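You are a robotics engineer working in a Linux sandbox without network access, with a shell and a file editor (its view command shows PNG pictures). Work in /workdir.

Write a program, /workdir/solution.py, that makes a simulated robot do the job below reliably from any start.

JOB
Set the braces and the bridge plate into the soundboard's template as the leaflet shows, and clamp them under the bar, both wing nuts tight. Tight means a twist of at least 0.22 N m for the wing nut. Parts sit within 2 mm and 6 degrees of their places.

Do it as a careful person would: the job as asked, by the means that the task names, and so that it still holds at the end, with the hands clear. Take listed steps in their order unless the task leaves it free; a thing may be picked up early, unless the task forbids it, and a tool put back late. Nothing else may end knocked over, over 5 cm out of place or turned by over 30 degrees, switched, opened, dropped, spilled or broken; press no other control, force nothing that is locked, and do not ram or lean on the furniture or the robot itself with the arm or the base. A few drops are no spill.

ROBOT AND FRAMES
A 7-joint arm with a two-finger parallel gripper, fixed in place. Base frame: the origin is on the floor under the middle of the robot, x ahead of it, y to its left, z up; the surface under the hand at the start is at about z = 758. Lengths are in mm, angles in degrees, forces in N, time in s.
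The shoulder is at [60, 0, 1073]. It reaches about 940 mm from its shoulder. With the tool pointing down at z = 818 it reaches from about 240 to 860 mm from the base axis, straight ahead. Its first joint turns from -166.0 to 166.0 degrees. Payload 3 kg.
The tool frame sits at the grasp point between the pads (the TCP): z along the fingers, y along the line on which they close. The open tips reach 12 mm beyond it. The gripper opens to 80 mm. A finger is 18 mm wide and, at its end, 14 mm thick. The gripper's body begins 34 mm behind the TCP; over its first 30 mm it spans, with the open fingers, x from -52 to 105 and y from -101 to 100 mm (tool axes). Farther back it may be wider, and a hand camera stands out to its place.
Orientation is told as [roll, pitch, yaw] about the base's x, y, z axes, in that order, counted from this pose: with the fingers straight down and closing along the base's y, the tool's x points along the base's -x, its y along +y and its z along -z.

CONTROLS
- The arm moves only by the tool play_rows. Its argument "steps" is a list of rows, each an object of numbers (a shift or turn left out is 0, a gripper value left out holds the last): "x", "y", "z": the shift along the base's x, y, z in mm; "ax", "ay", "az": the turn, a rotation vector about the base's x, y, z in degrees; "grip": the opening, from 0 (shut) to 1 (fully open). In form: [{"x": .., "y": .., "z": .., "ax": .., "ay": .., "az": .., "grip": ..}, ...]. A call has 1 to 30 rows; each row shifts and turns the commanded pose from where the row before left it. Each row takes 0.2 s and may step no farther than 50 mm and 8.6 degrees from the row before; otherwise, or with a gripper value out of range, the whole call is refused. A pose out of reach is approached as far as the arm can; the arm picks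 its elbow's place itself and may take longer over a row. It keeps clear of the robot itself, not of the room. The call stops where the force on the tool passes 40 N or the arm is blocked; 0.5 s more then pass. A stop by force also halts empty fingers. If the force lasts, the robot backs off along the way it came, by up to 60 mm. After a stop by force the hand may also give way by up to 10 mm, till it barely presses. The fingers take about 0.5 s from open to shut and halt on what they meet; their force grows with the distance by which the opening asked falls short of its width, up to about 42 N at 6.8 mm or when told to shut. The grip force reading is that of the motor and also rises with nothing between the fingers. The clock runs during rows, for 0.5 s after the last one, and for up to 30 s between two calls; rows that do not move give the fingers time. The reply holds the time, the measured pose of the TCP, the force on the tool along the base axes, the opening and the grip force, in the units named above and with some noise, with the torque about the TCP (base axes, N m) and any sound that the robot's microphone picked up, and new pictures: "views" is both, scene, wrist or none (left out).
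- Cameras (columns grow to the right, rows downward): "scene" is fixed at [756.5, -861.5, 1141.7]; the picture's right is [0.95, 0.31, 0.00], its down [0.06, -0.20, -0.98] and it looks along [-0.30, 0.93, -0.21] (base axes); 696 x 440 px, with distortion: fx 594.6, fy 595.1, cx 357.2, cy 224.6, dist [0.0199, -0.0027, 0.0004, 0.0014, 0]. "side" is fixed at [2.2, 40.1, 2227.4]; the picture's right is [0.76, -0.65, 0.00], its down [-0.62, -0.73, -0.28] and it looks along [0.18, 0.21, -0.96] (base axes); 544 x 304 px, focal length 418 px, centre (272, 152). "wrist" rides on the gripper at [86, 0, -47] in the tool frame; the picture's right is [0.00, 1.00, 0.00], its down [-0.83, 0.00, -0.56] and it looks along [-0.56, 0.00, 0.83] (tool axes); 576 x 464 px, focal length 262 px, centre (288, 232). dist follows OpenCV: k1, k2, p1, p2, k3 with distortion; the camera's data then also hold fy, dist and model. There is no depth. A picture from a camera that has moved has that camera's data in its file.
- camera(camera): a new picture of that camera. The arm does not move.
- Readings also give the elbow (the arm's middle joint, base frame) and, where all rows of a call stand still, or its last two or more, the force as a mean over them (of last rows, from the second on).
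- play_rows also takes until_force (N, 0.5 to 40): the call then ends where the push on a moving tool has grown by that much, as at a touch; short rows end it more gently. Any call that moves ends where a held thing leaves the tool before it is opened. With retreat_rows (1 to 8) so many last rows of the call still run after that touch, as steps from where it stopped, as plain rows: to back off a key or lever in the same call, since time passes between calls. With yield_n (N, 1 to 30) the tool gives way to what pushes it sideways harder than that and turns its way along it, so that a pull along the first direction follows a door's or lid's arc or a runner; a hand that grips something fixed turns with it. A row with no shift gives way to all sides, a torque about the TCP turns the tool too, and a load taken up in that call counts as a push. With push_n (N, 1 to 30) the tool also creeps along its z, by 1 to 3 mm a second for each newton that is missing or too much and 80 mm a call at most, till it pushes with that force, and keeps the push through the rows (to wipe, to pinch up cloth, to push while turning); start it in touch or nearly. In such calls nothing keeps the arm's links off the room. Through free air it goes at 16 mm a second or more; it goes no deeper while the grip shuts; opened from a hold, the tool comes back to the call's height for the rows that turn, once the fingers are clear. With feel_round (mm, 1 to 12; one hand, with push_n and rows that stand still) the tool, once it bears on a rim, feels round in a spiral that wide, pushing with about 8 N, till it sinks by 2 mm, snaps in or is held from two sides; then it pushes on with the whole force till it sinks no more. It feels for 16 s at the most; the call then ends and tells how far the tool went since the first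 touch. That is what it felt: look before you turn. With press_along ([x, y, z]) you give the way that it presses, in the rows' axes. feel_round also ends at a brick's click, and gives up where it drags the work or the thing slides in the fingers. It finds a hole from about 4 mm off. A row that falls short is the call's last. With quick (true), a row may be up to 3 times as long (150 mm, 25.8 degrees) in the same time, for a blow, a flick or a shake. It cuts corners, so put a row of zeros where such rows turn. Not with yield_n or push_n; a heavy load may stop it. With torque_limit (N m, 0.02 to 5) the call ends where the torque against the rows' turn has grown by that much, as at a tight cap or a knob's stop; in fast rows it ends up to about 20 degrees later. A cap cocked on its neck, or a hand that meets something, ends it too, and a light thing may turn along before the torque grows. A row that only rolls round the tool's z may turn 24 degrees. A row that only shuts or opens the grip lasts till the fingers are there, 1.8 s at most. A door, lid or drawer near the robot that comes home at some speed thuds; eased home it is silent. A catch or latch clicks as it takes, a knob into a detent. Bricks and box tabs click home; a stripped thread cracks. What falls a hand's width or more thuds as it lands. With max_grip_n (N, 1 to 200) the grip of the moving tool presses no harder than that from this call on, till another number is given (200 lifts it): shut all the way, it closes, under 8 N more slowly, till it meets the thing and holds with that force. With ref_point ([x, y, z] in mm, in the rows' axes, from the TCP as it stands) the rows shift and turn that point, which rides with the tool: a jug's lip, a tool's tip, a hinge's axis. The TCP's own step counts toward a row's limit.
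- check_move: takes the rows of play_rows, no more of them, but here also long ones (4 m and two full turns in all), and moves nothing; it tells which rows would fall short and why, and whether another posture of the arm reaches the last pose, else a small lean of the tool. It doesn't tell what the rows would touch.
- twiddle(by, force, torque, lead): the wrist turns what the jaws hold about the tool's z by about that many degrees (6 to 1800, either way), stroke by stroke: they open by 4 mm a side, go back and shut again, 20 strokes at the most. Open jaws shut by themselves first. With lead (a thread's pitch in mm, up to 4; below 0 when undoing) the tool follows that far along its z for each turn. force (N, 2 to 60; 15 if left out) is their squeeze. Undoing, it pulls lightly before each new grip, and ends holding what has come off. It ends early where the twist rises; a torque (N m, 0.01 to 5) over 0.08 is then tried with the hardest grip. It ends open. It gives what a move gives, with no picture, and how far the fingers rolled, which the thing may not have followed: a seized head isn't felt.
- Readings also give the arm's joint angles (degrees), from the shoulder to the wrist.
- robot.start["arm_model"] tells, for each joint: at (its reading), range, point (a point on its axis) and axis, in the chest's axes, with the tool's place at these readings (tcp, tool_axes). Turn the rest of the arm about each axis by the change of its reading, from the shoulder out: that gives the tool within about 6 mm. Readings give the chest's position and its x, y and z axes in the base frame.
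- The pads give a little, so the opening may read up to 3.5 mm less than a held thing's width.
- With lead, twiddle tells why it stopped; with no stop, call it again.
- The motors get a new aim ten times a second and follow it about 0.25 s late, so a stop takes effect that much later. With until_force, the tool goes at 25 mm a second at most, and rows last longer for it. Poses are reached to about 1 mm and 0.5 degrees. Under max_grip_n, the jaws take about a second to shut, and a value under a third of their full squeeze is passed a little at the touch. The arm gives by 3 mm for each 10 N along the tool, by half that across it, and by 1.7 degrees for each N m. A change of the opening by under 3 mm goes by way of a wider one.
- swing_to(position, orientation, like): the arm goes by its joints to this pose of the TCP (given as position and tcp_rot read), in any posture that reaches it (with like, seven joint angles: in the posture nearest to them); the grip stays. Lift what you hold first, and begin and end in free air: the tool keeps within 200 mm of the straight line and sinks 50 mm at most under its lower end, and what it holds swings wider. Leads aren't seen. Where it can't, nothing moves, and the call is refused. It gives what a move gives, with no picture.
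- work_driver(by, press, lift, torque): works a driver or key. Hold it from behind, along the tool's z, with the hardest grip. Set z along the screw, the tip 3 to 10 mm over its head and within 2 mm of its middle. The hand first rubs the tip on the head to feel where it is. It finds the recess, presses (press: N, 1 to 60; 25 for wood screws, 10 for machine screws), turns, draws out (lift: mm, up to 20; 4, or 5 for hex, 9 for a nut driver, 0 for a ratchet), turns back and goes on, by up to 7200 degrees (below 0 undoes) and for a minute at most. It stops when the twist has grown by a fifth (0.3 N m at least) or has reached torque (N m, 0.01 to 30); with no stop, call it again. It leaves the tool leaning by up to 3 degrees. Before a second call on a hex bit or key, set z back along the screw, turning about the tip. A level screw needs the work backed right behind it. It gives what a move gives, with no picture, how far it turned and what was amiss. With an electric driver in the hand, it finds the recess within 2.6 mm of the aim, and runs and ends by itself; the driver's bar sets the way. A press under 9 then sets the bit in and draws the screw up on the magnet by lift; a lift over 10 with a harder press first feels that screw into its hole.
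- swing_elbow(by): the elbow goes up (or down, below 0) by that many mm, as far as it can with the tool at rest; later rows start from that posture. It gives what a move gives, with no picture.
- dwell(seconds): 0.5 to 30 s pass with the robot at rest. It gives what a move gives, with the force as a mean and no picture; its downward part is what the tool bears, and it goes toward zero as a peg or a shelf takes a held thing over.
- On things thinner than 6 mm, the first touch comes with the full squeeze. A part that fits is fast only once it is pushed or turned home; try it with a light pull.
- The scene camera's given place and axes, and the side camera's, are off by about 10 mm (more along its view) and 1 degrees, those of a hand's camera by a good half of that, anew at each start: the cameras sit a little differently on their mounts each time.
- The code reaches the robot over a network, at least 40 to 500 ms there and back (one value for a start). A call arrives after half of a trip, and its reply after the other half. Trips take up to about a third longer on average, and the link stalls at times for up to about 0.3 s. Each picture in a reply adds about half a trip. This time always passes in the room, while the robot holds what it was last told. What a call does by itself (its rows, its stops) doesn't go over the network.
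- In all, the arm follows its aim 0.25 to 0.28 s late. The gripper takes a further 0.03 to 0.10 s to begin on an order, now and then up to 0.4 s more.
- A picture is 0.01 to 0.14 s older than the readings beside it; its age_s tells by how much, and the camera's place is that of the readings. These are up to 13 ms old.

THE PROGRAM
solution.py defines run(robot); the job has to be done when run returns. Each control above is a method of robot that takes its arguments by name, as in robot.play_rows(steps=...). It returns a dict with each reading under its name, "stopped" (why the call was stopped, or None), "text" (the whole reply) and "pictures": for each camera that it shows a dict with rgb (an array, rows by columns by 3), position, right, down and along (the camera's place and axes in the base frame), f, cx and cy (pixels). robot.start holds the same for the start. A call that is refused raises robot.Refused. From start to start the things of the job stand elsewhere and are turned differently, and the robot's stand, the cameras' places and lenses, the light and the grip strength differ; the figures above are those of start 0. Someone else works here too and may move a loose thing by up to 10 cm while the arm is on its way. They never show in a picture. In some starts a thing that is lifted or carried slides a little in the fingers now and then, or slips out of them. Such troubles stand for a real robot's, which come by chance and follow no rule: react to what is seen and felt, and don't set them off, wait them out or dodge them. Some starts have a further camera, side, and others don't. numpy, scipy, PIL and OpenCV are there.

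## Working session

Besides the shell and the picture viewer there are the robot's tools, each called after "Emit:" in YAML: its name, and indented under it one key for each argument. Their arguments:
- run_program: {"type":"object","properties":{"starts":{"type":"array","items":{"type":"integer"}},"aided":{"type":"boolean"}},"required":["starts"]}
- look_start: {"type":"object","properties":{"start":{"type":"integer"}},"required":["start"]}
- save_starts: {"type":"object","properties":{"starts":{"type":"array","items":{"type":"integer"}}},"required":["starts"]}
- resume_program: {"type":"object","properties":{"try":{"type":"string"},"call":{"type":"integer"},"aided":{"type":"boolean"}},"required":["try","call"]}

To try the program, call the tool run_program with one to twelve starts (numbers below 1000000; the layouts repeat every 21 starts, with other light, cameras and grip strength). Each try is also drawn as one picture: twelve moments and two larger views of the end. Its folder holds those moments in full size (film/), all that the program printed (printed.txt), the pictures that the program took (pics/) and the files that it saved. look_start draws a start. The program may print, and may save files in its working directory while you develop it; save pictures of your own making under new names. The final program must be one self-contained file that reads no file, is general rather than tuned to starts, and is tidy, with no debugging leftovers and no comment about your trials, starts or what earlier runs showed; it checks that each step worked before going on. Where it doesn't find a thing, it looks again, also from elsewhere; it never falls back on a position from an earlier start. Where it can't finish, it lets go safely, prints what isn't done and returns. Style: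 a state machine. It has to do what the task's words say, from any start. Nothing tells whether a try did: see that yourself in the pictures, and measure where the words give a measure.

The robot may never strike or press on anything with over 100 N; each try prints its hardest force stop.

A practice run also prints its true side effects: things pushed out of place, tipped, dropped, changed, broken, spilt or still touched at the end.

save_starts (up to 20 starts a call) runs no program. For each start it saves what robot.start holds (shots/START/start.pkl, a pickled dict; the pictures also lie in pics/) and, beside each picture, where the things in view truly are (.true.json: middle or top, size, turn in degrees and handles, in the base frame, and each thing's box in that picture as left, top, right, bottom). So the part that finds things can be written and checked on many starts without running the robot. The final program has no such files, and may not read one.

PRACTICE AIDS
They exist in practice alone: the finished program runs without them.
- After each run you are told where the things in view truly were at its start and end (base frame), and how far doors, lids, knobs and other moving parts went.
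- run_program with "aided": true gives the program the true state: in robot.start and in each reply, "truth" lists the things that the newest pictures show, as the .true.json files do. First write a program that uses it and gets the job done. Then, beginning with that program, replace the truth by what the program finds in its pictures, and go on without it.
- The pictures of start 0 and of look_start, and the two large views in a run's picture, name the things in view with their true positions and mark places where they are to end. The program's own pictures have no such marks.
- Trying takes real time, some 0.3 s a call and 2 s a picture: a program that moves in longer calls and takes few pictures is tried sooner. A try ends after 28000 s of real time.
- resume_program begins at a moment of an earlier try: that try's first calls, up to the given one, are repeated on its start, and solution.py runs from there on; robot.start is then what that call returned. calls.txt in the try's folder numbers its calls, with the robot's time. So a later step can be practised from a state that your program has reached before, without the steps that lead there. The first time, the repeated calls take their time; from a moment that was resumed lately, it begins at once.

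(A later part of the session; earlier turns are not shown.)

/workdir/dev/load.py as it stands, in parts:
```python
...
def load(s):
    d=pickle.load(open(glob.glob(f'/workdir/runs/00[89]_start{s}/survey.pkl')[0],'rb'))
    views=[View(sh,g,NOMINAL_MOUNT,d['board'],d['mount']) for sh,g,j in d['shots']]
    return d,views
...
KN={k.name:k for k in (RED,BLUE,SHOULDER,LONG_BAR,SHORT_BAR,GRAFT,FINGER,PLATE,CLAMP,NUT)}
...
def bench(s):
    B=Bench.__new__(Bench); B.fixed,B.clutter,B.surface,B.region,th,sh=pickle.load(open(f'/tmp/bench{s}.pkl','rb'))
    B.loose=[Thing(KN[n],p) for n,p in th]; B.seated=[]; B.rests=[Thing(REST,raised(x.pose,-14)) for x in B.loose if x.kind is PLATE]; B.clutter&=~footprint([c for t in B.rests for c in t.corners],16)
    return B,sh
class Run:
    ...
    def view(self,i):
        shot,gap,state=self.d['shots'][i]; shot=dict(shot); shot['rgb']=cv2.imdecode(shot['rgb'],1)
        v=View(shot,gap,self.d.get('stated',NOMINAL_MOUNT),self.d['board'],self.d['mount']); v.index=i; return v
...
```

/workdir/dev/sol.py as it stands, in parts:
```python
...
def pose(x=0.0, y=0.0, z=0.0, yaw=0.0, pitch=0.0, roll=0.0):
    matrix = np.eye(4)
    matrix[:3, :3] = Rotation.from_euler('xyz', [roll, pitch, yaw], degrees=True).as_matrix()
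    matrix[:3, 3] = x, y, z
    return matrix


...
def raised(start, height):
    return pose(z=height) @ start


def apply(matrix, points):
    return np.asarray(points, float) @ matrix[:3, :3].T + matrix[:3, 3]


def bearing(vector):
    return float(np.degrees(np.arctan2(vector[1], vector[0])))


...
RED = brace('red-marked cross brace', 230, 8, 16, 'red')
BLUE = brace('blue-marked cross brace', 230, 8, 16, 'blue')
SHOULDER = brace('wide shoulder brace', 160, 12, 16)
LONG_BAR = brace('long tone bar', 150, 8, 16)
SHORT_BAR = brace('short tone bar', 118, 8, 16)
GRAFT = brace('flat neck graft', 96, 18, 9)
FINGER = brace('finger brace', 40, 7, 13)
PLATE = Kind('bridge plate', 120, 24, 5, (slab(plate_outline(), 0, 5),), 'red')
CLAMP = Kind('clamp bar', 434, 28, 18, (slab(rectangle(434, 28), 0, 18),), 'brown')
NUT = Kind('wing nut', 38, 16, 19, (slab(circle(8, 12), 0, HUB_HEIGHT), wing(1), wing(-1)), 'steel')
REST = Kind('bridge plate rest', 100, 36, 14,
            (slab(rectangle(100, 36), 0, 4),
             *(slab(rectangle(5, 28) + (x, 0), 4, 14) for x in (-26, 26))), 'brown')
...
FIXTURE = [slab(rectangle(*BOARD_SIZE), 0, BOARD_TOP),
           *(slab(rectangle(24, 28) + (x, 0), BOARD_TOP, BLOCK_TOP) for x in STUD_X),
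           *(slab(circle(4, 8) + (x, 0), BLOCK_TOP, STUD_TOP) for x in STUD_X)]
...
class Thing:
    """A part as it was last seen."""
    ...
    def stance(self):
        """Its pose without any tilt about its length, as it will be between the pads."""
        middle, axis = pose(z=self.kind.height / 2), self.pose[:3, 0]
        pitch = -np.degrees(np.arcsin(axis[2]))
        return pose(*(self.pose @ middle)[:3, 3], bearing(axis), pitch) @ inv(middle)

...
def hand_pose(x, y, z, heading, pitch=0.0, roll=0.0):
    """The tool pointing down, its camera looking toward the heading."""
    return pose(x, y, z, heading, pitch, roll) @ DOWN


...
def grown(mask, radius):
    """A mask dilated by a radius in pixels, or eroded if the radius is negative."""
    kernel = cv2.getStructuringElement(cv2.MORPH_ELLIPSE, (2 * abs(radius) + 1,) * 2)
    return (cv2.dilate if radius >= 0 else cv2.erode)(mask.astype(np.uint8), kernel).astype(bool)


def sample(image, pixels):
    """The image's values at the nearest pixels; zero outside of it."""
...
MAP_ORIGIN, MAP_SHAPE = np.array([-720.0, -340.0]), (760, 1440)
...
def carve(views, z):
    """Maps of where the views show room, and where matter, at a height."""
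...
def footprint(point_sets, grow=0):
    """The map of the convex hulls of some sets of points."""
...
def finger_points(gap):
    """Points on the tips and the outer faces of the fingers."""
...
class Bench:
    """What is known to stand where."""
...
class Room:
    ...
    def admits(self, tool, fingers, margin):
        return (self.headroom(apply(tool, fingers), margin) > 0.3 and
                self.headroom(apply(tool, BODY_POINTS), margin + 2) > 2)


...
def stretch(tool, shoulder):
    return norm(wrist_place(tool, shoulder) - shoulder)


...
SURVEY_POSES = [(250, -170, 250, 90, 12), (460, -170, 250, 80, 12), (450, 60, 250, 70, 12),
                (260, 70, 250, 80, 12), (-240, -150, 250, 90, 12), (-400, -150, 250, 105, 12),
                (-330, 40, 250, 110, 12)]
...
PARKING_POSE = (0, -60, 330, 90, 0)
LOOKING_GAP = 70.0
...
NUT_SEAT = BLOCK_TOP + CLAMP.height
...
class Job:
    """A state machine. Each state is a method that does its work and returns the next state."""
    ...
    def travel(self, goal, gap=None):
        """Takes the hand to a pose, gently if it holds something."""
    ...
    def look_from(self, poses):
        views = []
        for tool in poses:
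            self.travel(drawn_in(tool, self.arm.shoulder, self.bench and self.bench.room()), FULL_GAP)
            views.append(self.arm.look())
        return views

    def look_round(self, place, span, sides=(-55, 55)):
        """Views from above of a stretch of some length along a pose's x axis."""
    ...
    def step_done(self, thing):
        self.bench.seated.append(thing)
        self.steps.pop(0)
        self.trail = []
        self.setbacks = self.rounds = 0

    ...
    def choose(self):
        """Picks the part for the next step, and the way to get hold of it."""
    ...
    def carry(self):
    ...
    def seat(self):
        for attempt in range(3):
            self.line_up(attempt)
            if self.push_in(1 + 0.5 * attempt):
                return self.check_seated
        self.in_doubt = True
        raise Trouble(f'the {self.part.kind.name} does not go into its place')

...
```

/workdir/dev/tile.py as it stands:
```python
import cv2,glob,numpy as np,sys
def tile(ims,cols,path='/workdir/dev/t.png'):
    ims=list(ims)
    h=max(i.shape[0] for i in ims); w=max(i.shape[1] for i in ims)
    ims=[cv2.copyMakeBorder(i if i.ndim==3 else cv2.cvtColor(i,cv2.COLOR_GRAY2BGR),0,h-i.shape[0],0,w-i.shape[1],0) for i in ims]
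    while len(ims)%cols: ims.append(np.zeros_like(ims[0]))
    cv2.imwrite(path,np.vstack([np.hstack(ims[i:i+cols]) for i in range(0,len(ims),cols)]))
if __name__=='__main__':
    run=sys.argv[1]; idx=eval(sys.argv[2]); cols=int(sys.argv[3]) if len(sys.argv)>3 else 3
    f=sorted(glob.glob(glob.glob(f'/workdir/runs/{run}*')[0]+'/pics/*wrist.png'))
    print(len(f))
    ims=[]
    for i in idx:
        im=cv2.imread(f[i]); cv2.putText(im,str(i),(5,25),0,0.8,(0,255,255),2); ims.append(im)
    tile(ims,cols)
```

```bash
cd /workdir && cat dev/src/40_plan.py
```

```text
# ---------------------------------------------------------------------------- planning

WORK_AREA = (620.0, 350.0)
CLUTTER_HEIGHT = 30.0
MAX_STRETCH = 708.0
MAX_WRIST_TURN = 140.0
RELEASE_SLACK = 2.5
OVERHANG = 1.5
EASY = 12               # the cost under which a grasp needs no preparing
# The gripper's body, the box on its one side, the camera on its other, and the wrist.
BODY_POINTS = np.concatenate([
    *(lattice((-x, x), (-y, y), (z, z), 8)
      for x, y, z in ((19, 96, -34), (23, 102, -43), (27, 102, -65), (32, 102, -100))),
    lattice((-53, -28), (-19, 19), (-84, -43), 9),
    *(lattice((x, x), (-19, 19), (z, z), 8) for x, z in (
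        (40, -78), (55, -70), (68, -60), (78, -53), (88, -46), (98, -56), (108, -68), (92, -86))),
    *(at_height(circle(58, 12), z) for z in (-110, -180, -260))])


@cache
def finger_points(gap):
    """Points on the tips and the outer faces of the fingers."""
    points = []
    for z, inner, outer, half in FINGER_LEVELS[:3]:
        points.append(lattice((-half, half), (gap / 2 + inner, gap / 2 + outer), (z, z), 2.5))
    points.append(lattice((-10, 10), (gap / 2 + 2, gap / 2 + 22), (-16, -16), 4))
    points = np.concatenate(points)
    return np.r_[points, points * (1, -1, 1)]


def within_reach(tool, shoulder):
    return (stretch(tool, shoulder) < MAX_STRETCH and norm((tool[:3, 3] - shoulder)[:2]) > 230 and
            abs(wrist_turn(tool, shoulder)) < MAX_WRIST_TURN and wrist_place(tool, shoulder)[2] > 115)


def strain(tool, shoulder):
    """A cost for poses near the limits of the arm."""
    return (max(stretch(tool, shoulder) - 660, 0) / 6 +
            max(abs(wrist_turn(tool, shoulder)) - 110, 0) / 10)


class Bench:
    """What is known to stand where."""

    def __init__(self, views):
        free = carve(views, 0)[0]
        wall, front = np.argmax(free.sum(0) > 60), np.argmax(free.sum(1) > 200)
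        right, back = (WORK_AREA - MAP_ORIGIN).astype(int)
        leaflet = find_leaflet(free)
        self.surface = np.zeros(MAP_SHAPE, bool)
        self.surface[front + 3:, wall + 3:] = True
        stand = apply(leaflet, lattice((-212, 212), (0, 200), (0, 0), 500))
        self.surface &= ~footprint([FIXTURE[0].corners, stand], 2)
        self.region = self.surface.copy()
        self.region[back:] = self.region[:, right:] = False
        self.fixed = np.zeros(MAP_SHAPE, np.float32)
        self.fixed[:, :wall] = 2000
        for depth in range(0, 140, 3):
            step = apply(leaflet, lattice((-214, 214), (depth, 200), (0, 0), 500))
            self.fixed[footprint([step])] = (depth + 3) / LEAFLET_SLOPE
        for solid in FIXTURE:
            self.fixed[footprint([solid.corners])] = solid.corners[:, 2].max()
        for polygon, height in ((TEMPLATE, TEMPLATE_TOP), (SOUND_HOLE, BOARD_TOP)):
            cv2.fillPoly(self.fixed, [np.round(polygon - MAP_ORIGIN).astype(np.int32)], height)
        self.loose, self.seated, self.rests = [], [], []
        self.clutter = np.zeros(MAP_SHAPE, bool)

    def update(self, views, wanted):
        """Replaces the loose things by those that the views show."""
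        self.loose = find_things(views, wanted, self.region)
        for thing in self.loose:
            if thing.kind is PLATE and thing.pose[2, 3] > REST.height / 2:
                self.rests = [Thing(REST, raised(thing.pose, -REST.height))]
        known = footprint([c for thing in self.loose + self.rests for c in thing.corners], 9)
        self.clutter = grown(grown(carve(views, 3)[1] & self.surface & ~known, -2), 3)

    def add(self, thing):
        self.loose.append(thing)
        self.clutter &= ~footprint(thing.corners, 16)

    def leads(self):
        """Trails for a part that is missing: through unknown things, and all over the board."""
        count, _, stats, centres = cv2.connectedComponentsWithStats(np.uint8(self.clutter & self.region))
        yaws = range(0, 180, 10)
        trails = [[pose(*centres[i] + MAP_ORIGIN, 0, yaw) for yaw in yaws]
                  for i in range(1, count) if stats[i, 4] > 150]
        return trails + [[pose(*point, yaw) for point in lattice((x, x + 100), (y, y + 120), (24, 24), 25)
                          for yaw in yaws] for x in (-230, -110, 10, 130) for y in (-130, 10)]

    def floor(self, thing):
        """The map of where a thing may be slid to."""
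        level = self.surface if thing.pose[2, 3] < 5 else self.fixed == TEMPLATE_TOP
        return level | footprint(thing.corners, 4)

    def terrain(self, without=None):
        """The heights of all that is known."""
        heights = self.fixed.copy()
        for thing in self.loose + self.seated + self.rests:
            for solid, corners in zip(thing.kind.solids, thing.corners) if thing is not without else ():
                cells = footprint([corners])
                places = at_height(np.argwhere(cells)[:, ::-1] + MAP_ORIGIN, 0)
                tops = [(apply(thing.pose, face[0]) - places) @ normal / normal[2] for face, normal
                        in zip(solid.faces, solid.normals @ thing.pose[:3, :3].T) if normal[2] > 0.5]
                heights[cells] = np.maximum(heights[cells], np.min(tops, axis=0))
        return heights

    def room(self, without=None):
        return Room(np.maximum(self.terrain(without), np.float32(CLUTTER_HEIGHT) * self.clutter))


class Room:
    """A height map for keeping the hand clear."""

    def __init__(self, heights):
        self.heights, self.padded = heights, {}

    def headroom(self, points, margin):
        """How high the lowest of some points is above what lies within a margin of it."""
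        if margin not in self.padded:
            kernel = cv2.getStructuringElement(cv2.MORPH_ELLIPSE, (2 * margin + 1,) * 2)
            self.padded[margin] = cv2.dilate(self.heights, kernel)
        return np.min(points[:, 2] - sample(self.padded[margin], points[:, :2] - MAP_ORIGIN))

    def admits(self, tool, fingers, margin):
        return (self.headroom(apply(tool, fingers), margin) > 0.3 and
                self.headroom(apply(tool, BODY_POINTS), margin + 2) > 2)


def wrist_turn(tool, shoulder):
    """How far the wrist is turned from the middle of its range."""
    return wrap(heading_and_lean(tool)[0] - bearing(tool[:3, 3] - shoulder) - 45)


def wrist_place(tool, shoulder):
    """Where the wrist is when the arm holds this pose with the least stretch."""
    behind = tool[:3, 3] - 207 * tool[:3, 2]
    inward = shoulder - behind
    inward -= inward @ tool[:3, 2] * tool[:3, 2]
    return behind + 88 * inward / norm(inward)


def stretch(tool, shoulder):
    return norm(wrist_place(tool, shoulder) - shoulder)


def drawn_in(tool, shoulder, room=None):
    """A pose for looking, moved toward the robot until it is within reach and clear."""
    for _ in range(30):
        if stretch(tool, shoulder) < MAX_STRETCH - 3 and (
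                room is None or room.admits(tool, finger_points(FULL_GAP), 10)):
            break
        back = (shoulder - tool[:3, 3])[:2]
        tool = pose(*back / norm(back) * 10, 3) @ tool
    return tool


def line(start, goal, pace=45.0):
    """A straight path with at most that many mm from pose to pose."""
    step = step_between(start, goal)
    count = int(max(norm(step[:3]) / pace, norm(step[3:]) / 8)) + 1
    return [stepped(start, step * k / count) for k in range(1, count + 1)]


def screw(start, axis, angle, sink, pace):
    """A clockwise turn about a vertical axis, with at most that many degrees from pose to pose."""
    count = int(np.ceil(abs(angle) / pace))
    return [pose(*axis, -sink * k / count, -angle * k / count) @ pose(*-axis) @ start
            for k in range(1, count + 1)]


def arc(start, goal, shoulder, inward=0.0, pace=45.0):
    """A path that swings round the shoulder and keeps the wrist within its range."""
    def polar(tool):
        offset = tool[:3, 3] - shoulder
        return np.r_[norm(offset[:2]), bearing(offset), offset[2], wrist_turn(tool, shoulder),
                     heading_and_lean(tool)[1]]

    def cartesian(share):
        radius, azimuth, z, turn, *lean = first + share * change
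        radius -= inward * np.sin(np.pi * share)
        place = shoulder + apply(pose(z=z, yaw=azimuth), (radius, 0, 0))
        return stepped(hand_pose(*place, azimuth + turn + 45), np.r_[0, 0, 0, lean])

    first, change = polar(start), polar(goal) - polar(start)
    change[1] = wrap(change[1])
    sweep = np.radians(change[1]) * max(first[0], first[0] + change[0])
    length = norm([abs(change[0]) + np.pi * inward, sweep, change[2]])
    turn = np.hypot(change[1] + change[3], norm(change[4:]))
    count = int(max(length, 6 * turn) / pace) + 1
    return [cartesian(k / count) for k in range(1, count + 1)]


def plan_route(start, goal, room, shoulder, points, pace):
    """The lowest clear way up, across and down for some points of the tool frame."""
    high = max(start[2, 3], goal[2, 3])
    options = product((0, 12, 25, 40, 60, 90, 130, 180, 240), (0, 60, 130, 200))
    for lift, inward in sorted(options, key=lambda option: option[0] + option[1] / 2):
        ends = [raised(end, max(min(high, 80) + lift - end[2, 3], 0)) for end in (start, goal)]
        fine = arc(*ends, shoulder, inward, 12)
        margin = [min(10, 1 + min(k, len(fine) - 1 - k)) for k in range(len(fine))]
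        if all(norm((tool[:3, 3] - shoulder)[:2]) > 220 and room.headroom(apply(tool, points), m) > 7
               for tool, m in zip(fine, margin)):
            return (line(start, ends[0], pace) + [ends[0]] + arc(*ends, shoulder, inward, pace) +
                    [ends[1]] + line(ends[1], goal, pace))
    raise Trouble('no clear way is found')


def way_round_board(start, stud):
    """Places over the level bench by which a nut gets to a stud; a fall does least harm there."""
    side = np.sign(stud[0])
    if norm(start, np.inf) < 225 and abs(start[1]) < 142:
        return []
    front = [(x, -185) for x in side * np.array([-265, 0, 265]) if side * x > side * start[0]]
    return np.array([*front * bool(side * start[0] < 225 and (start[1] < 142 or side * start[0] < 0)),
                     (side * 265, 0)])


def last_stretch(trail, end):
    """The poses of a trail that led up to a pose on it. A fall is noticed about that late."""
    distances = np.array([norm(step_between(place, end)) for place in trail])
    return [place for place, distance in zip(trail[:distances.argmin()], distances) if distance < 110] + [end]


# The tool's pose in a part's frame, and what lies between the pads there.
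Hold = namedtuple('Hold', 'tool width cost')


@dataclass
class Grasp:
    """A hold, the opening to come with, and where the part goes: to its seat, or aside first."""
    hold: np.ndarray
    width: float
    gap: float
    seat: np.ndarray
    cost: float
    aside: bool = False


def end_holds(kind):
    """Ways to grip a toppled nut or finger brace by its ends, with the lowest corners of the pads.

    The hand leans toward the part's top, so that leaning the other way turns the part upright.
    """
    ways = []
    for lean, way in product(range(0, 49, 4), (1, -1)):
        tool = hand_pose(0, 0, 0.5, 90 - 90 * way, way * lean) @ pose(way * PAD_HALF_WIDTH, 0, -TIP)
        if kind.tilt:
            corner = pose(np.interp(lean, (0, 16, 48), (13, 7.5, 5.5)))
            ways.append(Hold(corner @ tool, kind.width, lean / 16))
        elif lean >= 32:
            corner = pose(0, 5.5 - kind.width / 2, kind.height - BRACE_END, 90)
            ways.append(Hold(corner @ tool, kind.length, (48 - lean) / 8))
    return sorted(ways, key=lambda way: way.cost)


def holds_at(places, tips):
    """Holds at some places (x, y, skew, width, height, cost), with the fingertips at some heights."""
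    ways = []
    for place, tip, way, pitch in product(places, tips, (1, -1), range(-40, 41, 8)):
        x, y, skew, width, height, cost = place
        slant = abs(np.sin(np.radians(pitch)))
        depth = height - tip - 0.5 * PAD_HALF_WIDTH * slant
        if depth >= 2.8:
            tool = hand_pose(x, y, tip + PAD_HALF_WIDTH * slant, 90 - 90 * way + skew, pitch) @ pose(z=-TIP)
            ways.append(Hold(tool, width, cost + abs(pitch) / 4 + max(8 - depth, 0)))
    return sorted(ways, key=lambda way: way.cost)


def offsets(limit):
    return np.arange(-(limit // 5), limit // 5 + 1) * 5


@cache
def holds(kind):
    """Ways to grip a part across its width so that its pose in the hand is known, the best first."""
    if kind.toppled_from in (NUT, FINGER):
        return end_holds(kind)
    limit, tips, skews = kind.length / 2 - 12, (5.5, 10.5), (0,)
    if kind is NUT:
        limit, tips, skews = 0, (2,), (0, -14, 14, -28, 28)
    elif kind is PLATE:
        limit, tips = 10, (2,)
    elif kind is CLAMP:
        limit = 45
    elif kind.toppled_from:
        limit, tips = kind.length / 2 - taper(kind.length) - 4, (2,)
    # Gripped far from its notch, the blue brace pivots in the fingers and jams at the crossing.
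    best_x, weight = {CLAMP: (0, 0.3), BLUE: (10, 0.2)}.get(kind, (0, 0.06))
    return holds_at([(x, 0, skew, kind.width, kind.top(abs(x) + 5), abs(x - best_x) * weight + abs(skew) / 7)
                     for x, skew in product(offsets(limit), skews)
                     if not (kind.mark and abs(x - NOTCH_X) < 12)], tips)


@cache
def rough_holds(kind):
    """Ways to get a brace out of a tight place: high up, where it tapers, or by its ends."""
    if kind.colour != 'spruce':
        return holds(kind)
    standing = kind.toppled_from or kind
    width_at = (lambda x: kind.width) if kind.width == standing.width else standing.top
    places = [(x, (width_at(abs(x) - 5) - kind.width) / 2, 0, width_at(abs(x) - 5), kind.top(abs(x) + 5),
               abs(x) / 30) for x in offsets(kind.length / 2 - 8)]
    if kind.length < FULL_GAP:
        end = kind.length / 2
        places.append((0, (width_at(end) - kind.width) / 2, 90, kind.length, kind.top(end), 1))
    return holds_at(places, (2, 4.5, 7, 10))


def plan_grasp(thing, seats, room, shoulder, limit=np.inf, ways=holds):
    """The best grasp under a cost that suits both where a part lies and one of its seats."""
    kind, stance, best = thing.kind, thing.stance, None
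    margins = {5: 0, 3: 2, 2: 6, 1: 14}
    roll = abs(thing.pose[2, 1]) if abs(thing.pose[2, 1]) > 0.1 and kind.colour != 'steel' else 0
    bulge, sag = kind.height * roll, kind.width / 2 * roll
    for hold, width, cost in ways(kind):
        if cost >= limit:
            break
        gaps = {margin: round(width + bulge) + 2 * margin + 2 for margin in margins}
        lift = np.clip(0.5 + sag - room.headroom(apply(stance @ hold, finger_points(gaps[1])), 1), 0, 2)
        hold, cost = raised(hold, lift - sag), cost + 2 * lift
        tool = stance @ hold
        if not (room.admits(tool, finger_points(gaps[1]), 1) and within_reach(tool, shoulder)):
            continue
        margin = next(m for m in margins if room.admits(tool, finger_points(gaps[m]), m))
        cost += margins[margin] + strain(tool, shoulder)
        for seat in seats:
            if cost >= limit:
                break
            there = raised(seat @ hold, 2 if kind is PLATE else 0)
            fingers = finger_points(round(width) + 2 * RELEASE_SLACK)
            spare = next((m for m in margins if room.admits(there, fingers, m)), None)
            if spare and within_reach(there, shoulder):
                total = cost + margins[spare] / 2 + strain(there, shoulder)
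                if total < limit:
                    best = Grasp(hold, width, gaps[margin], seat, total, bool(kind.toppled_from))
                    limit = total
    return best


def clearings(kind, room):
    """Poses in which a part lies free on the bench."""
    things = [Thing(kind, pose(x, y, 0, yaw))
              for x, y, yaw in product((-320, 320, -400, 400), (-40, -90, -140), (0, 180, 90, 270))]
    return [thing.pose for thing in things
            if thing.underside[:, 1].min() > -190 and room.headroom(thing.underside, 20) > -1]


def plan_detour(thing, stopovers, room, shoulder, limit=np.inf):
    """A grasp under a cost by which a part is only moved to a stopover, to be gripped anew."""
    grasp = plan_grasp(thing, stopovers, room, shoulder, limit - EASY / 2, rough_holds)
    return grasp and replace(grasp, cost=grasp.cost + EASY / 2, aside=True)


def landing(kind, ledge):
    """The brace on its foot, as it comes down from a ledge."""
    return Thing(kind.toppled_from, ledge @ pose(0, -9, -BOARD_TOP))


def ledges(kind, seats, room, shoulder):
    """Poses in which a toppled brace juts out over the board's edge, its foot outward.

    Let go there, it tips off and makes a quarter turn on its way down to the bench.
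    """
    length, width = BOARD_SIZE
    ways = [pose(yaw=yaw) @ pose(x, -across / 2 - OVERHANG, BOARD_TOP)
            for yaw, (along, across) in zip(range(0, 360, 90), [(length, width), (width, length)] * 2)
            for x in np.linspace(15 - along / 2, along / 2 - 15, 7)]
    strip = lattice((-kind.length / 2 - 5, kind.length / 2 + 5), (-25, -4), (1 - BOARD_TOP,) * 2, 4)
    clear = [way for way in ways if room.headroom(apply(way, strip), 3) > 0 and
             room.headroom(Thing(kind, way).underside, 3) > -1]
    return [way for way in clear if plan_grasp(landing(kind, way), seats, room, shoulder, EASY)] or clear


def footings(thing, room, shoulder):
    """Poses in which a toppled nut or finger brace is turned back up, on an end of the board.

    There the hand can lean far. A nut rights itself if it is let go nearly upright.
    """
    kind = thing.kind
    if kind.toppled_from is FINGER:
        turn = raised(set_down(kind.solids, pose(roll=90)), 11)
        return [pose(side * (220 - kind.height), y, BOARD_TOP, 90 * side) @ turn
                for side in (-1, 1) for y in (-80, 80)]
    for tilt in (5, 15, 25):
        turn = set_down(kind.solids, pose(pitch=tilt - kind.tilt))
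        ways = [pose(side * 193, y, BOARD_TOP, 90 + 90 * side + yaw) @ turn
                for side in (-1, 1) for y in (-90, 90) for yaw in (-30, 0, 30)]
        if plan_grasp(thing, ways, room, shoulder, EASY):
            break
    return ways


def goals_for(thing, seats, room, shoulder):
    """Where a part goes next: to its seat, or first to where it gets back on its foot."""
    if thing.kind.toppled_from in (NUT, FINGER):
        return footings(thing, room, shoulder)
    return ledges(thing.kind, seats, room, shoulder) if thing.kind.toppled_from else seats


@dataclass
class Slide:
    """A way to slide a part: the fingers pinch it, press on its top, or rake it along from one side.

    It holds the tool's first pose and the directions to go in, both in the part's frame. A rake
    goes some way (the play) before the part has turned to it (by the skew) and moves along.
    """
    hold: np.ndarray
    gap: float
    angles: tuple
    play: float = 0.0
    skew: float = 0.0
    may_topple: bool = False
    pinch: bool = False


def pinches():
    """Ways to drag a nut by the ends of both wings, or by the faces of one."""
    ends = [(hand_pose(0, y, 10, heading + skew), 46)
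            for y, skew in ((0, 0), (0, -14), (0, 14), (-4, 0), (4, 0)) for heading in (90, -90)]
    faces = [(hand_pose(x, 0, 8, heading), 12) for x in (-20, 20) for heading in (0, 180)]
    return [Slide(tips @ pose(pitch=pitch) @ pose(z=-TIP), gap, tuple(range(0, 360, 15)), pinch=True)
            for pitch in (0, -12, 12) for tips, gap in ends + faces]


@cache
def rakes(kind):
    """Ways to push on a part's flank with the sides of both fingers, the best first.

    A tall part tilts until it lies against fingers that lean over it.
    """
    gap = float(np.clip(kind.length - 46, 4, 70))
    ways = []
    for x, side, skew, way, lean in product(
            (0, -gap / 3, gap / 3), (90, -90), (0, -12, 12, -24, 24), (1, -1), range(0, 33, 8)):
        play = (6 + (gap / 2 + 14 + abs(x)) * abs(np.tan(np.radians(skew))) +
                (kind.height - 2) * np.tan(np.radians(lean)))
        tool = (pose(yaw=skew) @ pose(x, yaw=side) @
                hand_pose(1 - play - kind.width / 2, 0, 2.5, 90 - 90 * way, way * lean) @
                pose(way * PAD_HALF_WIDTH, 0, -TIP))
        topples = np.tan(np.radians(lean)) > 0.65 * kind.width / kind.height
        ways.append((abs(x) / 4 + lean + abs(skew), Slide(tool, gap, (side + skew,), play, skew, topples)))
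    return [slide for _, slide in sorted(ways, key=lambda way: way[0])]


@cache
def presses(kind):
    """Ways to press on a part with the fingertips, the best first.

    A tall part tips over unless it goes mostly along its length.
    """
    angles = tuple(angle for angle in np.arange(28) * 90 / 7
                   if abs(np.sin(np.radians(angle))) <= 0.9 * kind.width / kind.height)
    flat = max(kind.length / 2 - taper(kind.length) - 10, 0)
    leans = [(0, 0), *((pitch, 0) for pitch in (-10, 10, -20, 20, -30, 30)),
             *((0, roll) for roll in (-8, 8, -16, 16))]
    ways = []
    for x, y, heading, (pitch, roll) in product(
            {0, -flat, flat}, (0, -4, 4, -8, 8), range(0, 360, 30), leans):
        if not (y and (pitch or roll)):
            lowest = pose(8 * np.sign(pitch), 12 * np.sign(roll), -TIP)
            tool = hand_pose(x, y, kind.height, heading, pitch, roll) @ lowest
            ways.append((abs(x) / 20 + abs(y) / 2 + abs(pitch) / 2 + abs(roll), Slide(tool, 0, angles)))
    return [slide for _, slide in sorted(ways, key=lambda way: way[0])]


def plan_slide(thing, room, floor, shoulder, merit):
    """A short slide over the floor (a map) to a place that has some merit, or None.

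    Returns the slide, the tool's shift and the part's new pose.
    """
    def shift(angle, distance):
        return pose(*apply(pose(yaw=bearing(thing.pose[:3, 0]) + angle), (distance, 0, 0)))

    def admitted(slide, angle=0, distance=0):
        tools = (shift(angle, d) @ stance @ slide.hold for d in np.arange(distance, -10, -10).clip(0))
        return all(within_reach(tool, shoulder) and room.admits(tool, finger_points(slide.gap), margin)
                   for tool in tools)

    stance, every = thing.stance, rakes(thing.kind)
    safe = [slide for slide in every if not slide.may_topple]
    square = [slide for slide in safe if not slide.skew]
    from_above = pinches() if thing.kind is NUT else presses(thing.kind)
    for slides, margin in ((square, 3), (safe, 3), (from_above, 3), (every, 3), (from_above, 1)):
        slides = [slide for slide in slides if admitted(slide)]
        ways = {(angle, slide.skew) for slide in slides for angle in slide.angles}
        for distance in range(15, 140, 10):
            found = []
            for angle, skew in sorted(ways):
                moved = Thing(thing.kind, shift(angle, distance) @ stance @ pose(yaw=skew))
                points = moved.underside
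                if (room.headroom(points, min(distance // 10, 3)) < -4 or
                        not sample(floor, points[:, :2] - MAP_ORIGIN).all()):
                    ways.remove((angle, skew))
                    continue
                slide = next((slide for slide in slides if angle in slide.angles and
                              admitted(slide, angle, distance + slide.play)), None)
                value = slide and merit(moved)
                if value:
                    found.append((value, slide, shift(angle, distance + slide.play), moved.pose))
            if found:
                return max(found, key=lambda way: way[0])[1:]
    return None
```

```bash
cd /workdir && cat dev/u.py | cut -c1-220; echo ------; cat dev/load.py | cut -c1-200; ls dev; ls /tmp/bench*.pkl 2>/dev/null | wc -l; ls shots | wc -l
```

```text
# coverage of grasps for parts that fall on the board
from load import *
import time
R=Run('045_start38'); B=Bench([R.view(i) for i in range(1,13)]); sh=R.d['shoulder']
rng=np.random.default_rng(1); N=int(sys.argv[1])
for n,(kind,seat) in enumerate(SLOTS):
    B.seated=[Thing(k,s) for k,s in SLOTS[:n]]; B.loose=[]; room=B.room(); ter=cv2.dilate(B.terrain(),np.ones((7,7)))
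    seats=seats_for(kind,seat)
    for k in postures(kind)[:3] if kind is FINGER else []:
        c={'easy':0,'direct':0,'detour':0,'slide':0,'none':0}; t0=time.time(); bad=[]
        for i in range(N):
            d=rng.uniform(0,1)**2*150; a=rng.uniform(0,6.28)
            pl=np.array([[*(seat[:2,3]+d*np.array([np.cos(a),np.sin(a)])),bearing(seat[:3,0])+rng.normal()*(2+0.3*d)+180*rng.integers(2)*(kind.mark is None and kind is not PLATE)]])
            t=Thing(k,settle(k,pl,ter)[0]); goals=goals_for(t,seats,room,sh); g=plan_grasp(t,goals,room,sh)
            if g and g.cost<17: c['easy']+=1; continue
            h=plan_detour(t,goals,room,sh)
            if g and (not h or g.cost<h.cost): c['direct']+=1
            elif h: c['detour']+=1
            else:
                s=plan_slide(t,room,B.floor(t),sh,lambda m:(lambda g:g and 13-g.cost)(plan_grasp(m,goals,room,sh,12)))
                c['slide' if s else 'none']+=1; bad.append((*np.round(t.pose[:3,3]).astype(int).tolist(),round(pl[0,2])))
        print(kind.name[:12],'lying' if k is not kind else 'up',c,round((time.time()-t0)/N,1),bad[:4],flush=True)
------
import sys,glob,pickle,json,numpy as np,cv2
sys.path.insert(0,'/workdir/dev')
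from tile import tile
import sol
from sol import *
def load(s):
    d=pickle.load(open(glob.glob(f'/workdir/runs/00[89]_start{s}/survey.pkl')[0],'rb'))
    views=[View(sh,g,NOMINAL_MOUNT,d['board'],d['mount']) for sh,g,j in d['shots']]
    return d,views
def truth(s,board):
    out={}
    for f in glob.glob(f'/workdir/shots/{s}/pics/*.true.json'):
        for t in json.load(open(f))['things']:
            out[(t['name'],tuple(t['centre']))]=t
    res=[]
    for t in out.values():
        p=inv(board)@pose(*t['centre'],t['yaw'])
        res.append((t['name'],p[:3,3],bearing(p[:3,0]),t['size']))
    return res
def bgr(v): return v.rgb[...,::-1].copy()
KN={k.name:k for k in (RED,BLUE,SHOULDER,LONG_BAR,SHORT_BAR,GRAFT,FINGER,PLATE,CLAMP,NUT)}
KN.update({k.name+'~'*i:p for k in list(KN.values()) for i,p in enumerate(postures(k))})
def crop(v,thing,Z=5,reach=1.5,area=None,size=500,extra=()):
    px=np.clip(v.project(np.concatenate(thing.corners)),0,[576,464]); c=(px.min(0)+px.max(0))/2
    Z=min(Z,size/(np.ptp(px,axis=0).max()+16))
    M=np.array([[Z,0,size/2-Z*c[0]],[0,Z,size/2-Z*c[1]]])
    im=cv2.warpAffine(bgr(v),M,(size,size),flags=cv2.INTER_CUBIC)
    pts,_,_,n,f,st=match_outline(thing,v,reach)
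    P=lambda p:tuple(np.round((M@[*p,1])*16).astype(int).tolist())
    for p,q,s_,nn in zip(v.project(apply(thing.pose,pts)),f,st,n):
        ok=s_>4 and abs((p-q)@nn)<0.9
        cv2.circle(im,P(p),24,(255,255,0) if ok else (255,0,255),-1,cv2.LINE_AA,4)
        if s_>4: cv2.line(im,P(p),P(q),(0,0,255),1,cv2.LINE_AA,4)
    return im
def tthing(s,d,name,i=0):
    n,p,y,size=[t for t in truth(s,d['board']) if t[0]==name][i]
    k=KN[n]; return Thing(k,pose(*p[:2],14 if k is PLATE else 0,y+(90 if k is PLATE else 0)))
def bench(s):
    B=Bench.__new__(Bench); B.fixed,B.clutter,B.surface,B.region,th,sh=pickle.load(open(f'/tmp/bench{s}.pkl','rb'))
    B.loose=[Thing(KN[n],p) for n,p in th]; B.seated=[]; B.rests=[Thing(REST,raised(x.pose,-14)) for x in B.loose if x.kind is PLATE]; B.clutter&=~footprint([c for t in B.rests for c in t.corners],16)
    return B,sh
class Run:
    def __init__(self,name):
        self.dir=sorted(glob.glob(f'/workdir/runs/{name}*'),key=len)[0]; self.d=pickle.load(open(self.dir+'/log.pkl','rb')); self.fits=[f for f in self.d['fits'] if f[0]!='bench']; self.benches=[f for
    def view(self,i):
        shot,gap,state=self.d['shots'][i]; shot=dict(shot); shot['rgb']=cv2.imdecode(shot['rgb'],1)
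        v=View(shot,gap,self.d.get('stated',NOMINAL_MOUNT),self.d['board'],self.d['mount']); v.index=i; return v
    def fit_at(self,pic): return [f for f in self.fits if pic in f[5]][-1]
def wire(v,things,col=(0,255,255)):
    im=bgr(v)
    for t in things:
        for so,c in zip(t.kind.solids,t.corners):
            px=v.project(c)
            for a,b,_,_ in so.edges: cv2.line(im,tuple((np.clip(px[a],-9e3,9e3)*8).astype(int).tolist()),tuple((np.clip(px[b],-9e3,9e3)*8).astype(int).tolist()),col,1,cv2.LINE_AA,3)
    return im
a.py
b.py
ba8.pkl
base.py
build.py
c.py
crop.py
d.py
e.py
e1.py
e2.py
e3.py
e4.py
e5.py
e6.py
e7.py
e8.py
e9.py
ed.py
f.py
fitgeo.py
fl.sh
fs.sh
g.py
geo.py
h.py
health.py
i.py
init.pkl
j.py
k.py
l.py
lay.py
lg.sh
load.py
m.py
m_scene_0.png
m_scene_1.png
m_scene_2.png
m_side_0.png
m_side_1.png
m_side_2.png
m_wrist_0.png
m_wrist_1.png
m_wrist_2.png
mk13.py
mont.py
n.py
nl.sh
o.py
p.py
pair.py
q.py
r.py
s.py
show.py
show2.py
show3.py
show4.py
sol.py
src
src_ctx10
src_ctx11
src_ctx12
src_ctx3
src_ctx6
src_ctx7
src_ctx8
src_ctx9
t.png
t2.png
tail_lib.py
tail_log.py
tail_p.py
tail_s.py
tail_stop.py
tail_survey.py
tail_x1.py
tail_x10.py
tail_x11.py
tail_x12.py
tail_x13.py
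tail_x14.py
tail_x15.py
tail_x16.py
tail_x17.py
tail_x2.py
tail_x3.py
tail_x4.py
tail_x5.py
tail_x6.py
tail_x6b.py
tail_x7.py
tail_x8.py
tail_x9.py
tile.py
u.py
unused.py
v.py
w.py
y.py
y2.py
z.py
21
122
```

```bash
cd /workdir && cat dev/build.py; cat > dev/lays.py <<'E'
# cache one bench per layout
from load import *
import re,os
best={}
for d in sorted(glob.glob('/workdir/runs/0[2-5]*_start*')):
    s=int(d.split('start')[1])
    if os.path.exists(d+'/log.pkl'): best.setdefault(s%21,[]).append(os.path.basename(d))
out={}
for L in range(21):
    for name in best[L][::-1]:
        R=Run(name)
        if not R.benches or len(R.benches[0][1])!=14: continue
        n=R.benches[0][4]; views=[R.view(i) for i in range(n-12,n)]
        B=Bench(views); B.loose=[Thing(KN[k],p) for k,p in R.benches[0][1]]
        B.rests=[Thing(REST,raised(t.pose,-REST.height)) for t in B.loose if t.kind is PLATE]
        known=footprint([c for t in B.loose+B.rests for c in t.corners],9)
        B.clutter=grown(grown(carve(views,3)[1]&B.surface&~known,-2),3)
        out[L]=dict(fixed=B.fixed,clutter=B.clutter,surface=B.surface,region=B.region,loose=R.benches[0][1],shoulder=R.d['shoulder'],base=inv(R.d['board'])[:3,3],mount=R.d['mount'],name=name)
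        # gaps
        ts=B.loose; fp=[footprint(t.corners+(B.rests[0].corners if t.kind is PLATE else [])) for t in ts]
        dist=lambda m:cv2.distanceTransform(np.uint8(~m),cv2.DIST_L2,5)
        gaps=[dist(np.any([g for j,g in enumerate(fp) if j!=i],0))[f].min() for i,f in enumerate(fp)]
        wall=dist(B.fixed>1000); board=dist(footprint([FIXTURE[0].corners])); leaf=dist((B.fixed>0)&(B.fixed<1000)&~footprint([FIXTURE[0].corners],2))
        print(L,name,'gap',np.sort(gaps)[[0,2,4]].round(),'wall',round(min(wall[f].min() for f in fp)),'board',round(min(board[f].min() for f in fp)),'leaf',round(min(leaf[f].min() for f in fp)),
          'r',round(max(norm((t.pose[:3,3]-out[L]['base'])[:2]) for t in ts)),round(min(norm((t.pose[:3,3]-out[L]['base'])[:2]) for t in ts)),'sh',out[L]['shoulder'][:2].round(),'X',np.round([min(t.pose[0,3] for t in ts),max(t.pose[0,3] for t in ts)]),'Y',np.round([min(t.pose[1,3] for t in ts),max(t.pose[1,3] for t in ts)]),flush=True)
        break
pickle.dump(out,open('/tmp/lays.pkl','wb'))
E
cd dev && time python3 lays.py
```

```text
import glob,sys
src=''.join(open(f).read() for f in sorted(glob.glob('/workdir/dev/src/*.py')))
open('/workdir/dev/sol.py','w').write(src)
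for t in sys.argv[1:]: src+='\n'+open(f'/workdir/dev/tail_{t}.py').read()
open('/workdir/solution.py','w').write(src)
0 056_start252 gap [39. 39. 50.] wall 58 board 24 leaf 60 r 824 352 sh [ 163. -482.] X [-437.  508.] Y [-193.  289.]
1 056_start253 gap [26. 27. 27.] wall 22 board 6 leaf 29 r 834 386 sh [  12. -533.] X [-463.  462.] Y [-189.  164.]
2 055_start254 gap [15. 21. 35.] wall 49 board 16 leaf 24 r 821 464 sh [ 171. -564.] X [-462.  504.] Y [-191.  196.]
3 055_start255 gap [18. 19. 29.] wall 98 board 2 leaf 61 r 854 424 sh [  62. -582.] X [-459.  479.] Y [-220.  182.]
4 055_start256 gap [25. 29. 29.] wall 106 board 25 leaf 50 r 865 443 sh [ 113. -583.] X [-412.  501.] Y [-216.  232.]
5 057_start257 gap [21. 23. 24.] wall 126 board 3 leaf 79 r 805 347 sh [ 121. -464.] X [-414.  502.] Y [-216.  177.]
6 057_start258 gap [17. 17. 28.] wall 45 board 29 leaf 49 r 767 375 sh [  28. -532.] X [-458.  511.] Y [-200.  136.]
7 057_start259 gap [24. 26. 45.] wall 41 board 16 leaf 101 r 879 481 sh [  12. -632.] X [-487.  495.] Y [-221.  125.]
8 057_start260 gap [25. 32. 40.] wall 56 board 3 leaf 80 r 822 398 sh [ 112. -533.] X [-440.  469.] Y [-183.  199.]
9 057_start261 gap [25. 26. 29.] wall 129 board 4 leaf 44 r 786 362 sh [ -38. -483.] X [-418.  509.] Y [-183.  204.]
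10 057_start262 gap [27. 29. 30.] wall 6 board 20 leaf 82 r 906 397 sh [  13. -533.] X [-495.  509.] Y [-184.  243.]
11 057_start263 gap [23. 24. 25.] wall 60 board 16 leaf 31 r 875 432 sh [  70. -566.] X [-482.  434.] Y [-203.  204.]
12 057_start264 gap [22. 24. 34.] wall 57 board 30 leaf 50 r 789 382 sh [  61. -532.] X [-439.  492.] Y [-197.  133.]
13 058_start265 gap [28. 29. 34.] wall 44 board 17 leaf 80 r 891 450 sh [  65. -583.] X [-471.  475.] Y [-195.  227.]
14 058_start266 gap [16. 18. 20.] wall 73 board 10 leaf 88 r 857 497 sh [ 114. -632.] X [-440.  489.] Y [-199.  140.]
15 058_start267 gap [27. 32. 36.] wall 53 board 5 leaf 21 r 835 310 sh [ 161. -483.] X [-491.  525.] Y [-215.  187.]
16 058_start268 gap [31. 32. 42.] wall 39 board 2 leaf 99 r 838 373 sh [  12. -533.] X [-478.  493.] Y [-204.  139.]
17 058_start269 gap [26. 32. 32.] wall 98 board 11 leaf 153 r 800 447 sh [ 113. -583.] X [-444.  497.] Y [-185.  127.]
18 058_start270 gap [26. 34. 41.] wall 54 board 21 leaf 40 r 827 377 sh [ 120. -516.] X [-501.  453.] Y [-199.  221.]
19 058_start271 gap [20. 28. 32.] wall 28 board 23 leaf 55 r 900 432 sh [  12. -582.] X [-483.  472.] Y [-204.  180.]
20 058_start272 gap [16. 17. 32.] wall 79 board 16 leaf 45 r 819 483 sh [ 162. -633.] X [-464.  474.] Y [-200.  116.]
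real	1m49.093s
user	1m20.783s
sys	0m22.824s
```

```bash
cd /workdir && cat > dev/dry.py <<'E'
# dry run of the planning on made-up layouts: dry.py FIRST LAST
from load import *
import time,io,contextlib
LAY=pickle.load(open('/tmp/lays.pkl','rb'))
dist=lambda m:cv2.distanceTransform(np.uint8(~m),cv2.DIST_L2,5)
def make(seed):
    rng=np.random.default_rng(seed); D=LAY[int(rng.integers(21))]
    B=Bench.__new__(Bench); B.fixed,B.surface,B.region=D['fixed'],D['surface'],D['region']; B.clutter=D['clutter'].copy(); B.clutter[:,:1270]=False; B.seated=[]
    clut=dist(B.clutter) if B.clutter.any() else np.full(MAP_SHAPE,99.)
    while True:
        B.loose=[]; B.rests=[]; taken=np.zeros(MAP_SHAPE,bool)
        for kind in [CLAMP,PLATE,RED,BLUE,SHOULDER,LONG_BAR,SHORT_BAR,GRAFT,*[FINGER]*4,NUT,NUT]:
            for _ in range(300):
                c=[p for k,p in LAY[int(rng.integers(21))]['loose'] if k==kind.name]; p=c[rng.integers(len(c))]
                s,a={CLAMP:((40,6),2),PLATE:((25,25),8),RED:((20,30),8),BLUE:((20,30),8)}.get(kind,((25,25),40))
                xy=p[:2,3]+rng.normal(size=2)*s
                t=Thing(kind,pose(*xy,p[2,3].round(),bearing(p[:3,0])+rng.normal()*a))
                cs=t.corners+(Thing(REST,raised(t.pose,-14)).corners if kind is PLATE else []); f=footprint(cs)
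                if f.any() and B.region[f].all() and not taken[f].any() and clut[f].min()>10 and 310<norm(xy-D['base'][:2])<905 and -225<xy[1] and -510<xy[0]<530: break
            else: break
            B.loose.append(t); taken|=footprint(cs,15)
            if kind is PLATE: B.rests=[Thing(REST,raised(t.pose,-14))]
        if len(B.loose)==14: return B,D
class FakeArm:
    def __init__(s,sh): s.shoulder=sh; s.aim=hand_pose(*PARKING_POSE); s.gap=80
    tool=property(lambda s:s.aim)
    def unwind(s,p): pass
    def raise_elbow(s): pass
    def follow(s,path,gaps=None):
        s.worst=max(getattr(s,'worst',0),*[stretch(t,s.shoulder) for t in path]); s.aim=path[-1]
        if gaps and gaps[0]: s.gap=gaps[0]
    def look(s): return s.aim
def cover(job,D):
    views=job.look_from([hand_pose(*n) for n in SURVEY_POSES]); out=[]
    for t in job.bench.loose:
        for e in (-0.5,0.5):
            p=apply(t.pose,(e*t.kind.length,0,0)); n=0
            for tool in views:
                l=apply(inv(tool@D['mount']),p); u=l[:2]/l[2]*262+(288,232)
                n+= l[2]>0 and 5<u[0]<571 and 5<u[1]<459 and not (u[1]>270 and 50<abs(u[0]-288)<230)
            if n<2 and t.kind is not CLAMP: out.append((t.kind.name[:6],p[:2].round().tolist(),int(n)))
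    return out
def dry(seed,verbose=False):
    B,D=make(seed); job=Job.__new__(Job); sol.Arm=lambda r:FakeArm(D['shoulder']); job.__init__(None); job.bench=B; notes=[]
    cv=cover(job,D)
    if cv: notes.append(f'COVER {cv}')
    while job.steps:
        job.in_doubt=False
        try:
            nxt=job.choose(); part=job.part; at=f'{part.kind.name[:6]}@{part.pose[:2,3].round().tolist()},{round(bearing(part.pose[:3,0]))}'
            if nxt==job.finish: notes.append('FAIL '+at); break
            def hover(hold):
                tool,room=part.stance@hold,B.room(); h=next((h for h in (50,65) if room.admits(raised(tool,h),finger_points(LOOKING_GAP),5)),80)
                job.travel(raised(tool,h),LOOKING_GAP); return tool
            if nxt==job.slide_clear:
                sl,shift,goal=job.slide; job.arm.aim=raised(shift@hover(sl.hold),30); part.pose=goal
                how='rake' if sl.play else 'pinch' if sl.pinch else 'press'
                if sl.may_topple or how!='rake' or verbose: notes.append(how+'!'*sl.may_topple+' '+at)
                job.look_round(part.pose,part.kind.length+60,(-70,0,70))
            elif nxt==job.take:
                g=job.grasp; job.arm.aim=raised(hover(g.hold),12); job.arm.gap=g.width; job.hold=g.hold; B.loose.remove(part)
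                if g.cost>17 or g.aside: notes.append(f'cost {g.cost:.0f} {"aside "*g.aside}'+at)
                job.carry(); job.arm.aim=raised(g.seat@job.hold,40); job.hold=None
                if g.aside: B.loose.append(Thing(part.kind,g.seat))
                else: job.step_done(Thing(part.kind,g.seat if part.kind is not NUT else pose(*g.seat[:2,3],NUT_SEAT)))
            else: notes.append('?? '+nxt.__name__); break
        except Trouble as e:
            part=job.part; job.setbacks+=1
            if job.hold is not None: job.hold=None; B.loose.append(part)
            if job.setbacks==1: notes.append(f'T:{e}@{part.pose[:2,3].round().tolist()},{round(bearing(part.pose[:3,0]))}')
            if job.setbacks>3: notes.append('FAIL'); break
    if job.arm.worst>725: notes.append(f'stretch {job.arm.worst:.0f}')
    return job,notes
if __name__=='__main__':
    for seed in range(int(sys.argv[1]),int(sys.argv[2])):
        t=time.time(); job,notes=dry(seed); print(seed,round(time.time()-t),'; '.join(notes),flush=True)
E
cd dev && (OMP_NUM_THREADS=1 timeout 500 python3 dry.py 0 30 > /tmp/dryA.txt 2>&1 & OMP_NUM_THREADS=1 timeout 500 python3 dry.py 30 60 > /tmp/dryB.txt 2>&1; wait); cat /tmp/dryA.txt /tmp/dryB.txt | cut -c1-260
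```

```text
0 67 COVER [('blue-m', [-338.0, 87.0], 1), ('wing n', [422.0, 190.0], 0)]; press long t@[-437.0, 85.0],57
1 42 COVER [('blue-m', [-336.0, 65.0], 1)]; press long t@[-508.0, -31.0],-100
Traceback (most recent call last):
  File "/workdir/dev/dry.py", line 76, in <module>
    t=time.time(); job,notes=dry(seed); print(seed,round(time.time()-t),'; '.join(notes),flush=True)
                             ~~~^^^^^^
  File "/workdir/dev/dry.py", line 58, in dry
    if sl.may_topple or how!='rake' or verbose: notes.append(how+'!'*sl.may_topple+' '+at)
                                                                 ~~~^~~~~~~~~~~~~~
TypeError: can't multiply sequence by non-int of type 'numpy.bool'
30 26 pinch wing n@[246.0, -20.0],121
31 48 COVER [('wide s', [-353.0, 104.0], 1), ('finger', [365.0, 165.0], 1), ('finger', [404.0, 174.0], 1)]; press red-ma@[-498.0, -86.0],92
32 21 COVER [('red-ma', [-391.0, 137.0], 1), ('finger', [364.0, 176.0], 1)]; T:the hand has no room at the wing nut@[252.0, 318.0],130; FAIL
33 21 COVER [('short ', [427.0, 258.0], 0)]
34 22 COVER [('bridge', [360.0, 178.0], 1), ('blue-m', [-348.0, 205.0], 1)]
35 30 press blue-m@[-242.0, -25.0],91; press clamp @[41.0, -168.0],2
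36 27 COVER [('blue-m', [-365.0, 44.0], 1), ('finger', [374.0, 193.0], 1)]
Traceback (most recent call last):
  File "/workdir/dev/dry.py", line 76, in <module>
    t=time.time(); job,notes=dry(seed); print(seed,round(time.time()-t),'; '.join(notes),flush=True)
                             ~~~^^^^^^
  File "/workdir/dev/dry.py", line 58, in dry
    if sl.may_topple or how!='rake' or verbose: notes.append(how+'!'*sl.may_topple+' '+at)
                                                                 ~~~^~~~~~~~~~~~~~
TypeError: can't multiply sequence by non-int of type 'numpy.bool'
```

```bash
cd /workdir/dev && python3 - <<'E'
s=open('dry.py').read()
s=s.replace("'!'*sl.may_topple","'!'*bool(sl.may_topple)")
s=s.replace("n+= l[2]>0 and 5<u[0]<571 and 5<u[1]<459 and not (u[1]>270 and 50<abs(u[0]-288)<230)","n+= l[2]>0 and sample(OPEN,u[None])[0]")
s=s.replace("def make(seed):","OPEN=Run('058_start272').view(8).open_area\ndef make(seed):")
s=s.replace("if n<2 and","if n<1 and")
open('dry.py','w').write(s)
E
(OMP_NUM_THREADS=1 timeout 560 python3 dry.py 0 30 > /tmp/dryA.txt 2>&1 & OMP_NUM_THREADS=1 timeout 560 python3 dry.py 30 60 > /tmp/dryB.txt 2>&1; wait); cat /tmp/dryA.txt /tmp/dryB.txt | cut -c1-260
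```

```text
0 57 press long t@[-437.0, 85.0],57
1 38 press long t@[-508.0, -31.0],-100
2 19 rake! wing n@[402.0, 203.0],147
3 34 press long t@[-480.0, -20.0],67
4 20 
5 32 T:the hand has no room at the wide shoulder brace@[-468.0, 28.0],51; FAIL
6 16 
7 6 T:the hand has no room at the bridge plate@[330.0, 166.0],-27; FAIL
8 17 
9 19 press blue-m@[-246.0, -24.0],93
10 61 press long t@[-499.0, -20.0],102; press long t@[-476.0, -70.0],102; press finger@[193.0, 191.0],-39
11 17 
12 20 press clamp @[162.0, -172.0],-3; T:the hand has no room at the wing nut@[329.0, 226.0],16; FAIL
13 14 
14 14 
15 34 rake! long t@[-496.0, 60.0],76
16 18 
17 18 
18 18 
19 8 T:the hand has no room at the bridge plate@[301.0, 135.0],6; FAIL
20 19 press finger@[139.0, 193.0],-16
21 30 press long t@[-475.0, 101.0],27; press finger@[233.0, -150.0],-98; press clamp @[-29.0, -173.0],1
22 15 
30 27 pinch wing n@[246.0, -20.0],121
31 41 press red-ma@[-498.0, -86.0],92
32 22 T:the hand has no room at the wing nut@[252.0, 318.0],130; FAIL
33 19 
34 16 
35 23 press blue-m@[-242.0, -25.0],91; press clamp @[41.0, -168.0],2
36 24 
37 41 rake! long t@[-488.0, 38.0],94; press finger@[233.0, 139.0],-88; pinch wing n@[239.0, 1.0],90
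38 17 
39 34 rake! long t@[-485.0, -107.0],-94; press finger@[321.0, 185.0],-45
40 48 press long t@[-505.0, 65.0],81
41 20 press finger@[359.0, 191.0],8
42 18 
43 17 
44 26 press blue-m@[-391.0, 70.0],114; press finger@[518.0, 92.0],-16
45 80 press long t@[-501.0, 68.0],60; press long t@[-505.0, 3.0],60; press long t@[-511.0, -72.0],60
46 21 press finger@[196.0, 168.0],16
47 23 press red-ma@[-243.0, -29.0],93
48 31 press blue-m@[-493.0, -58.0],-83
```

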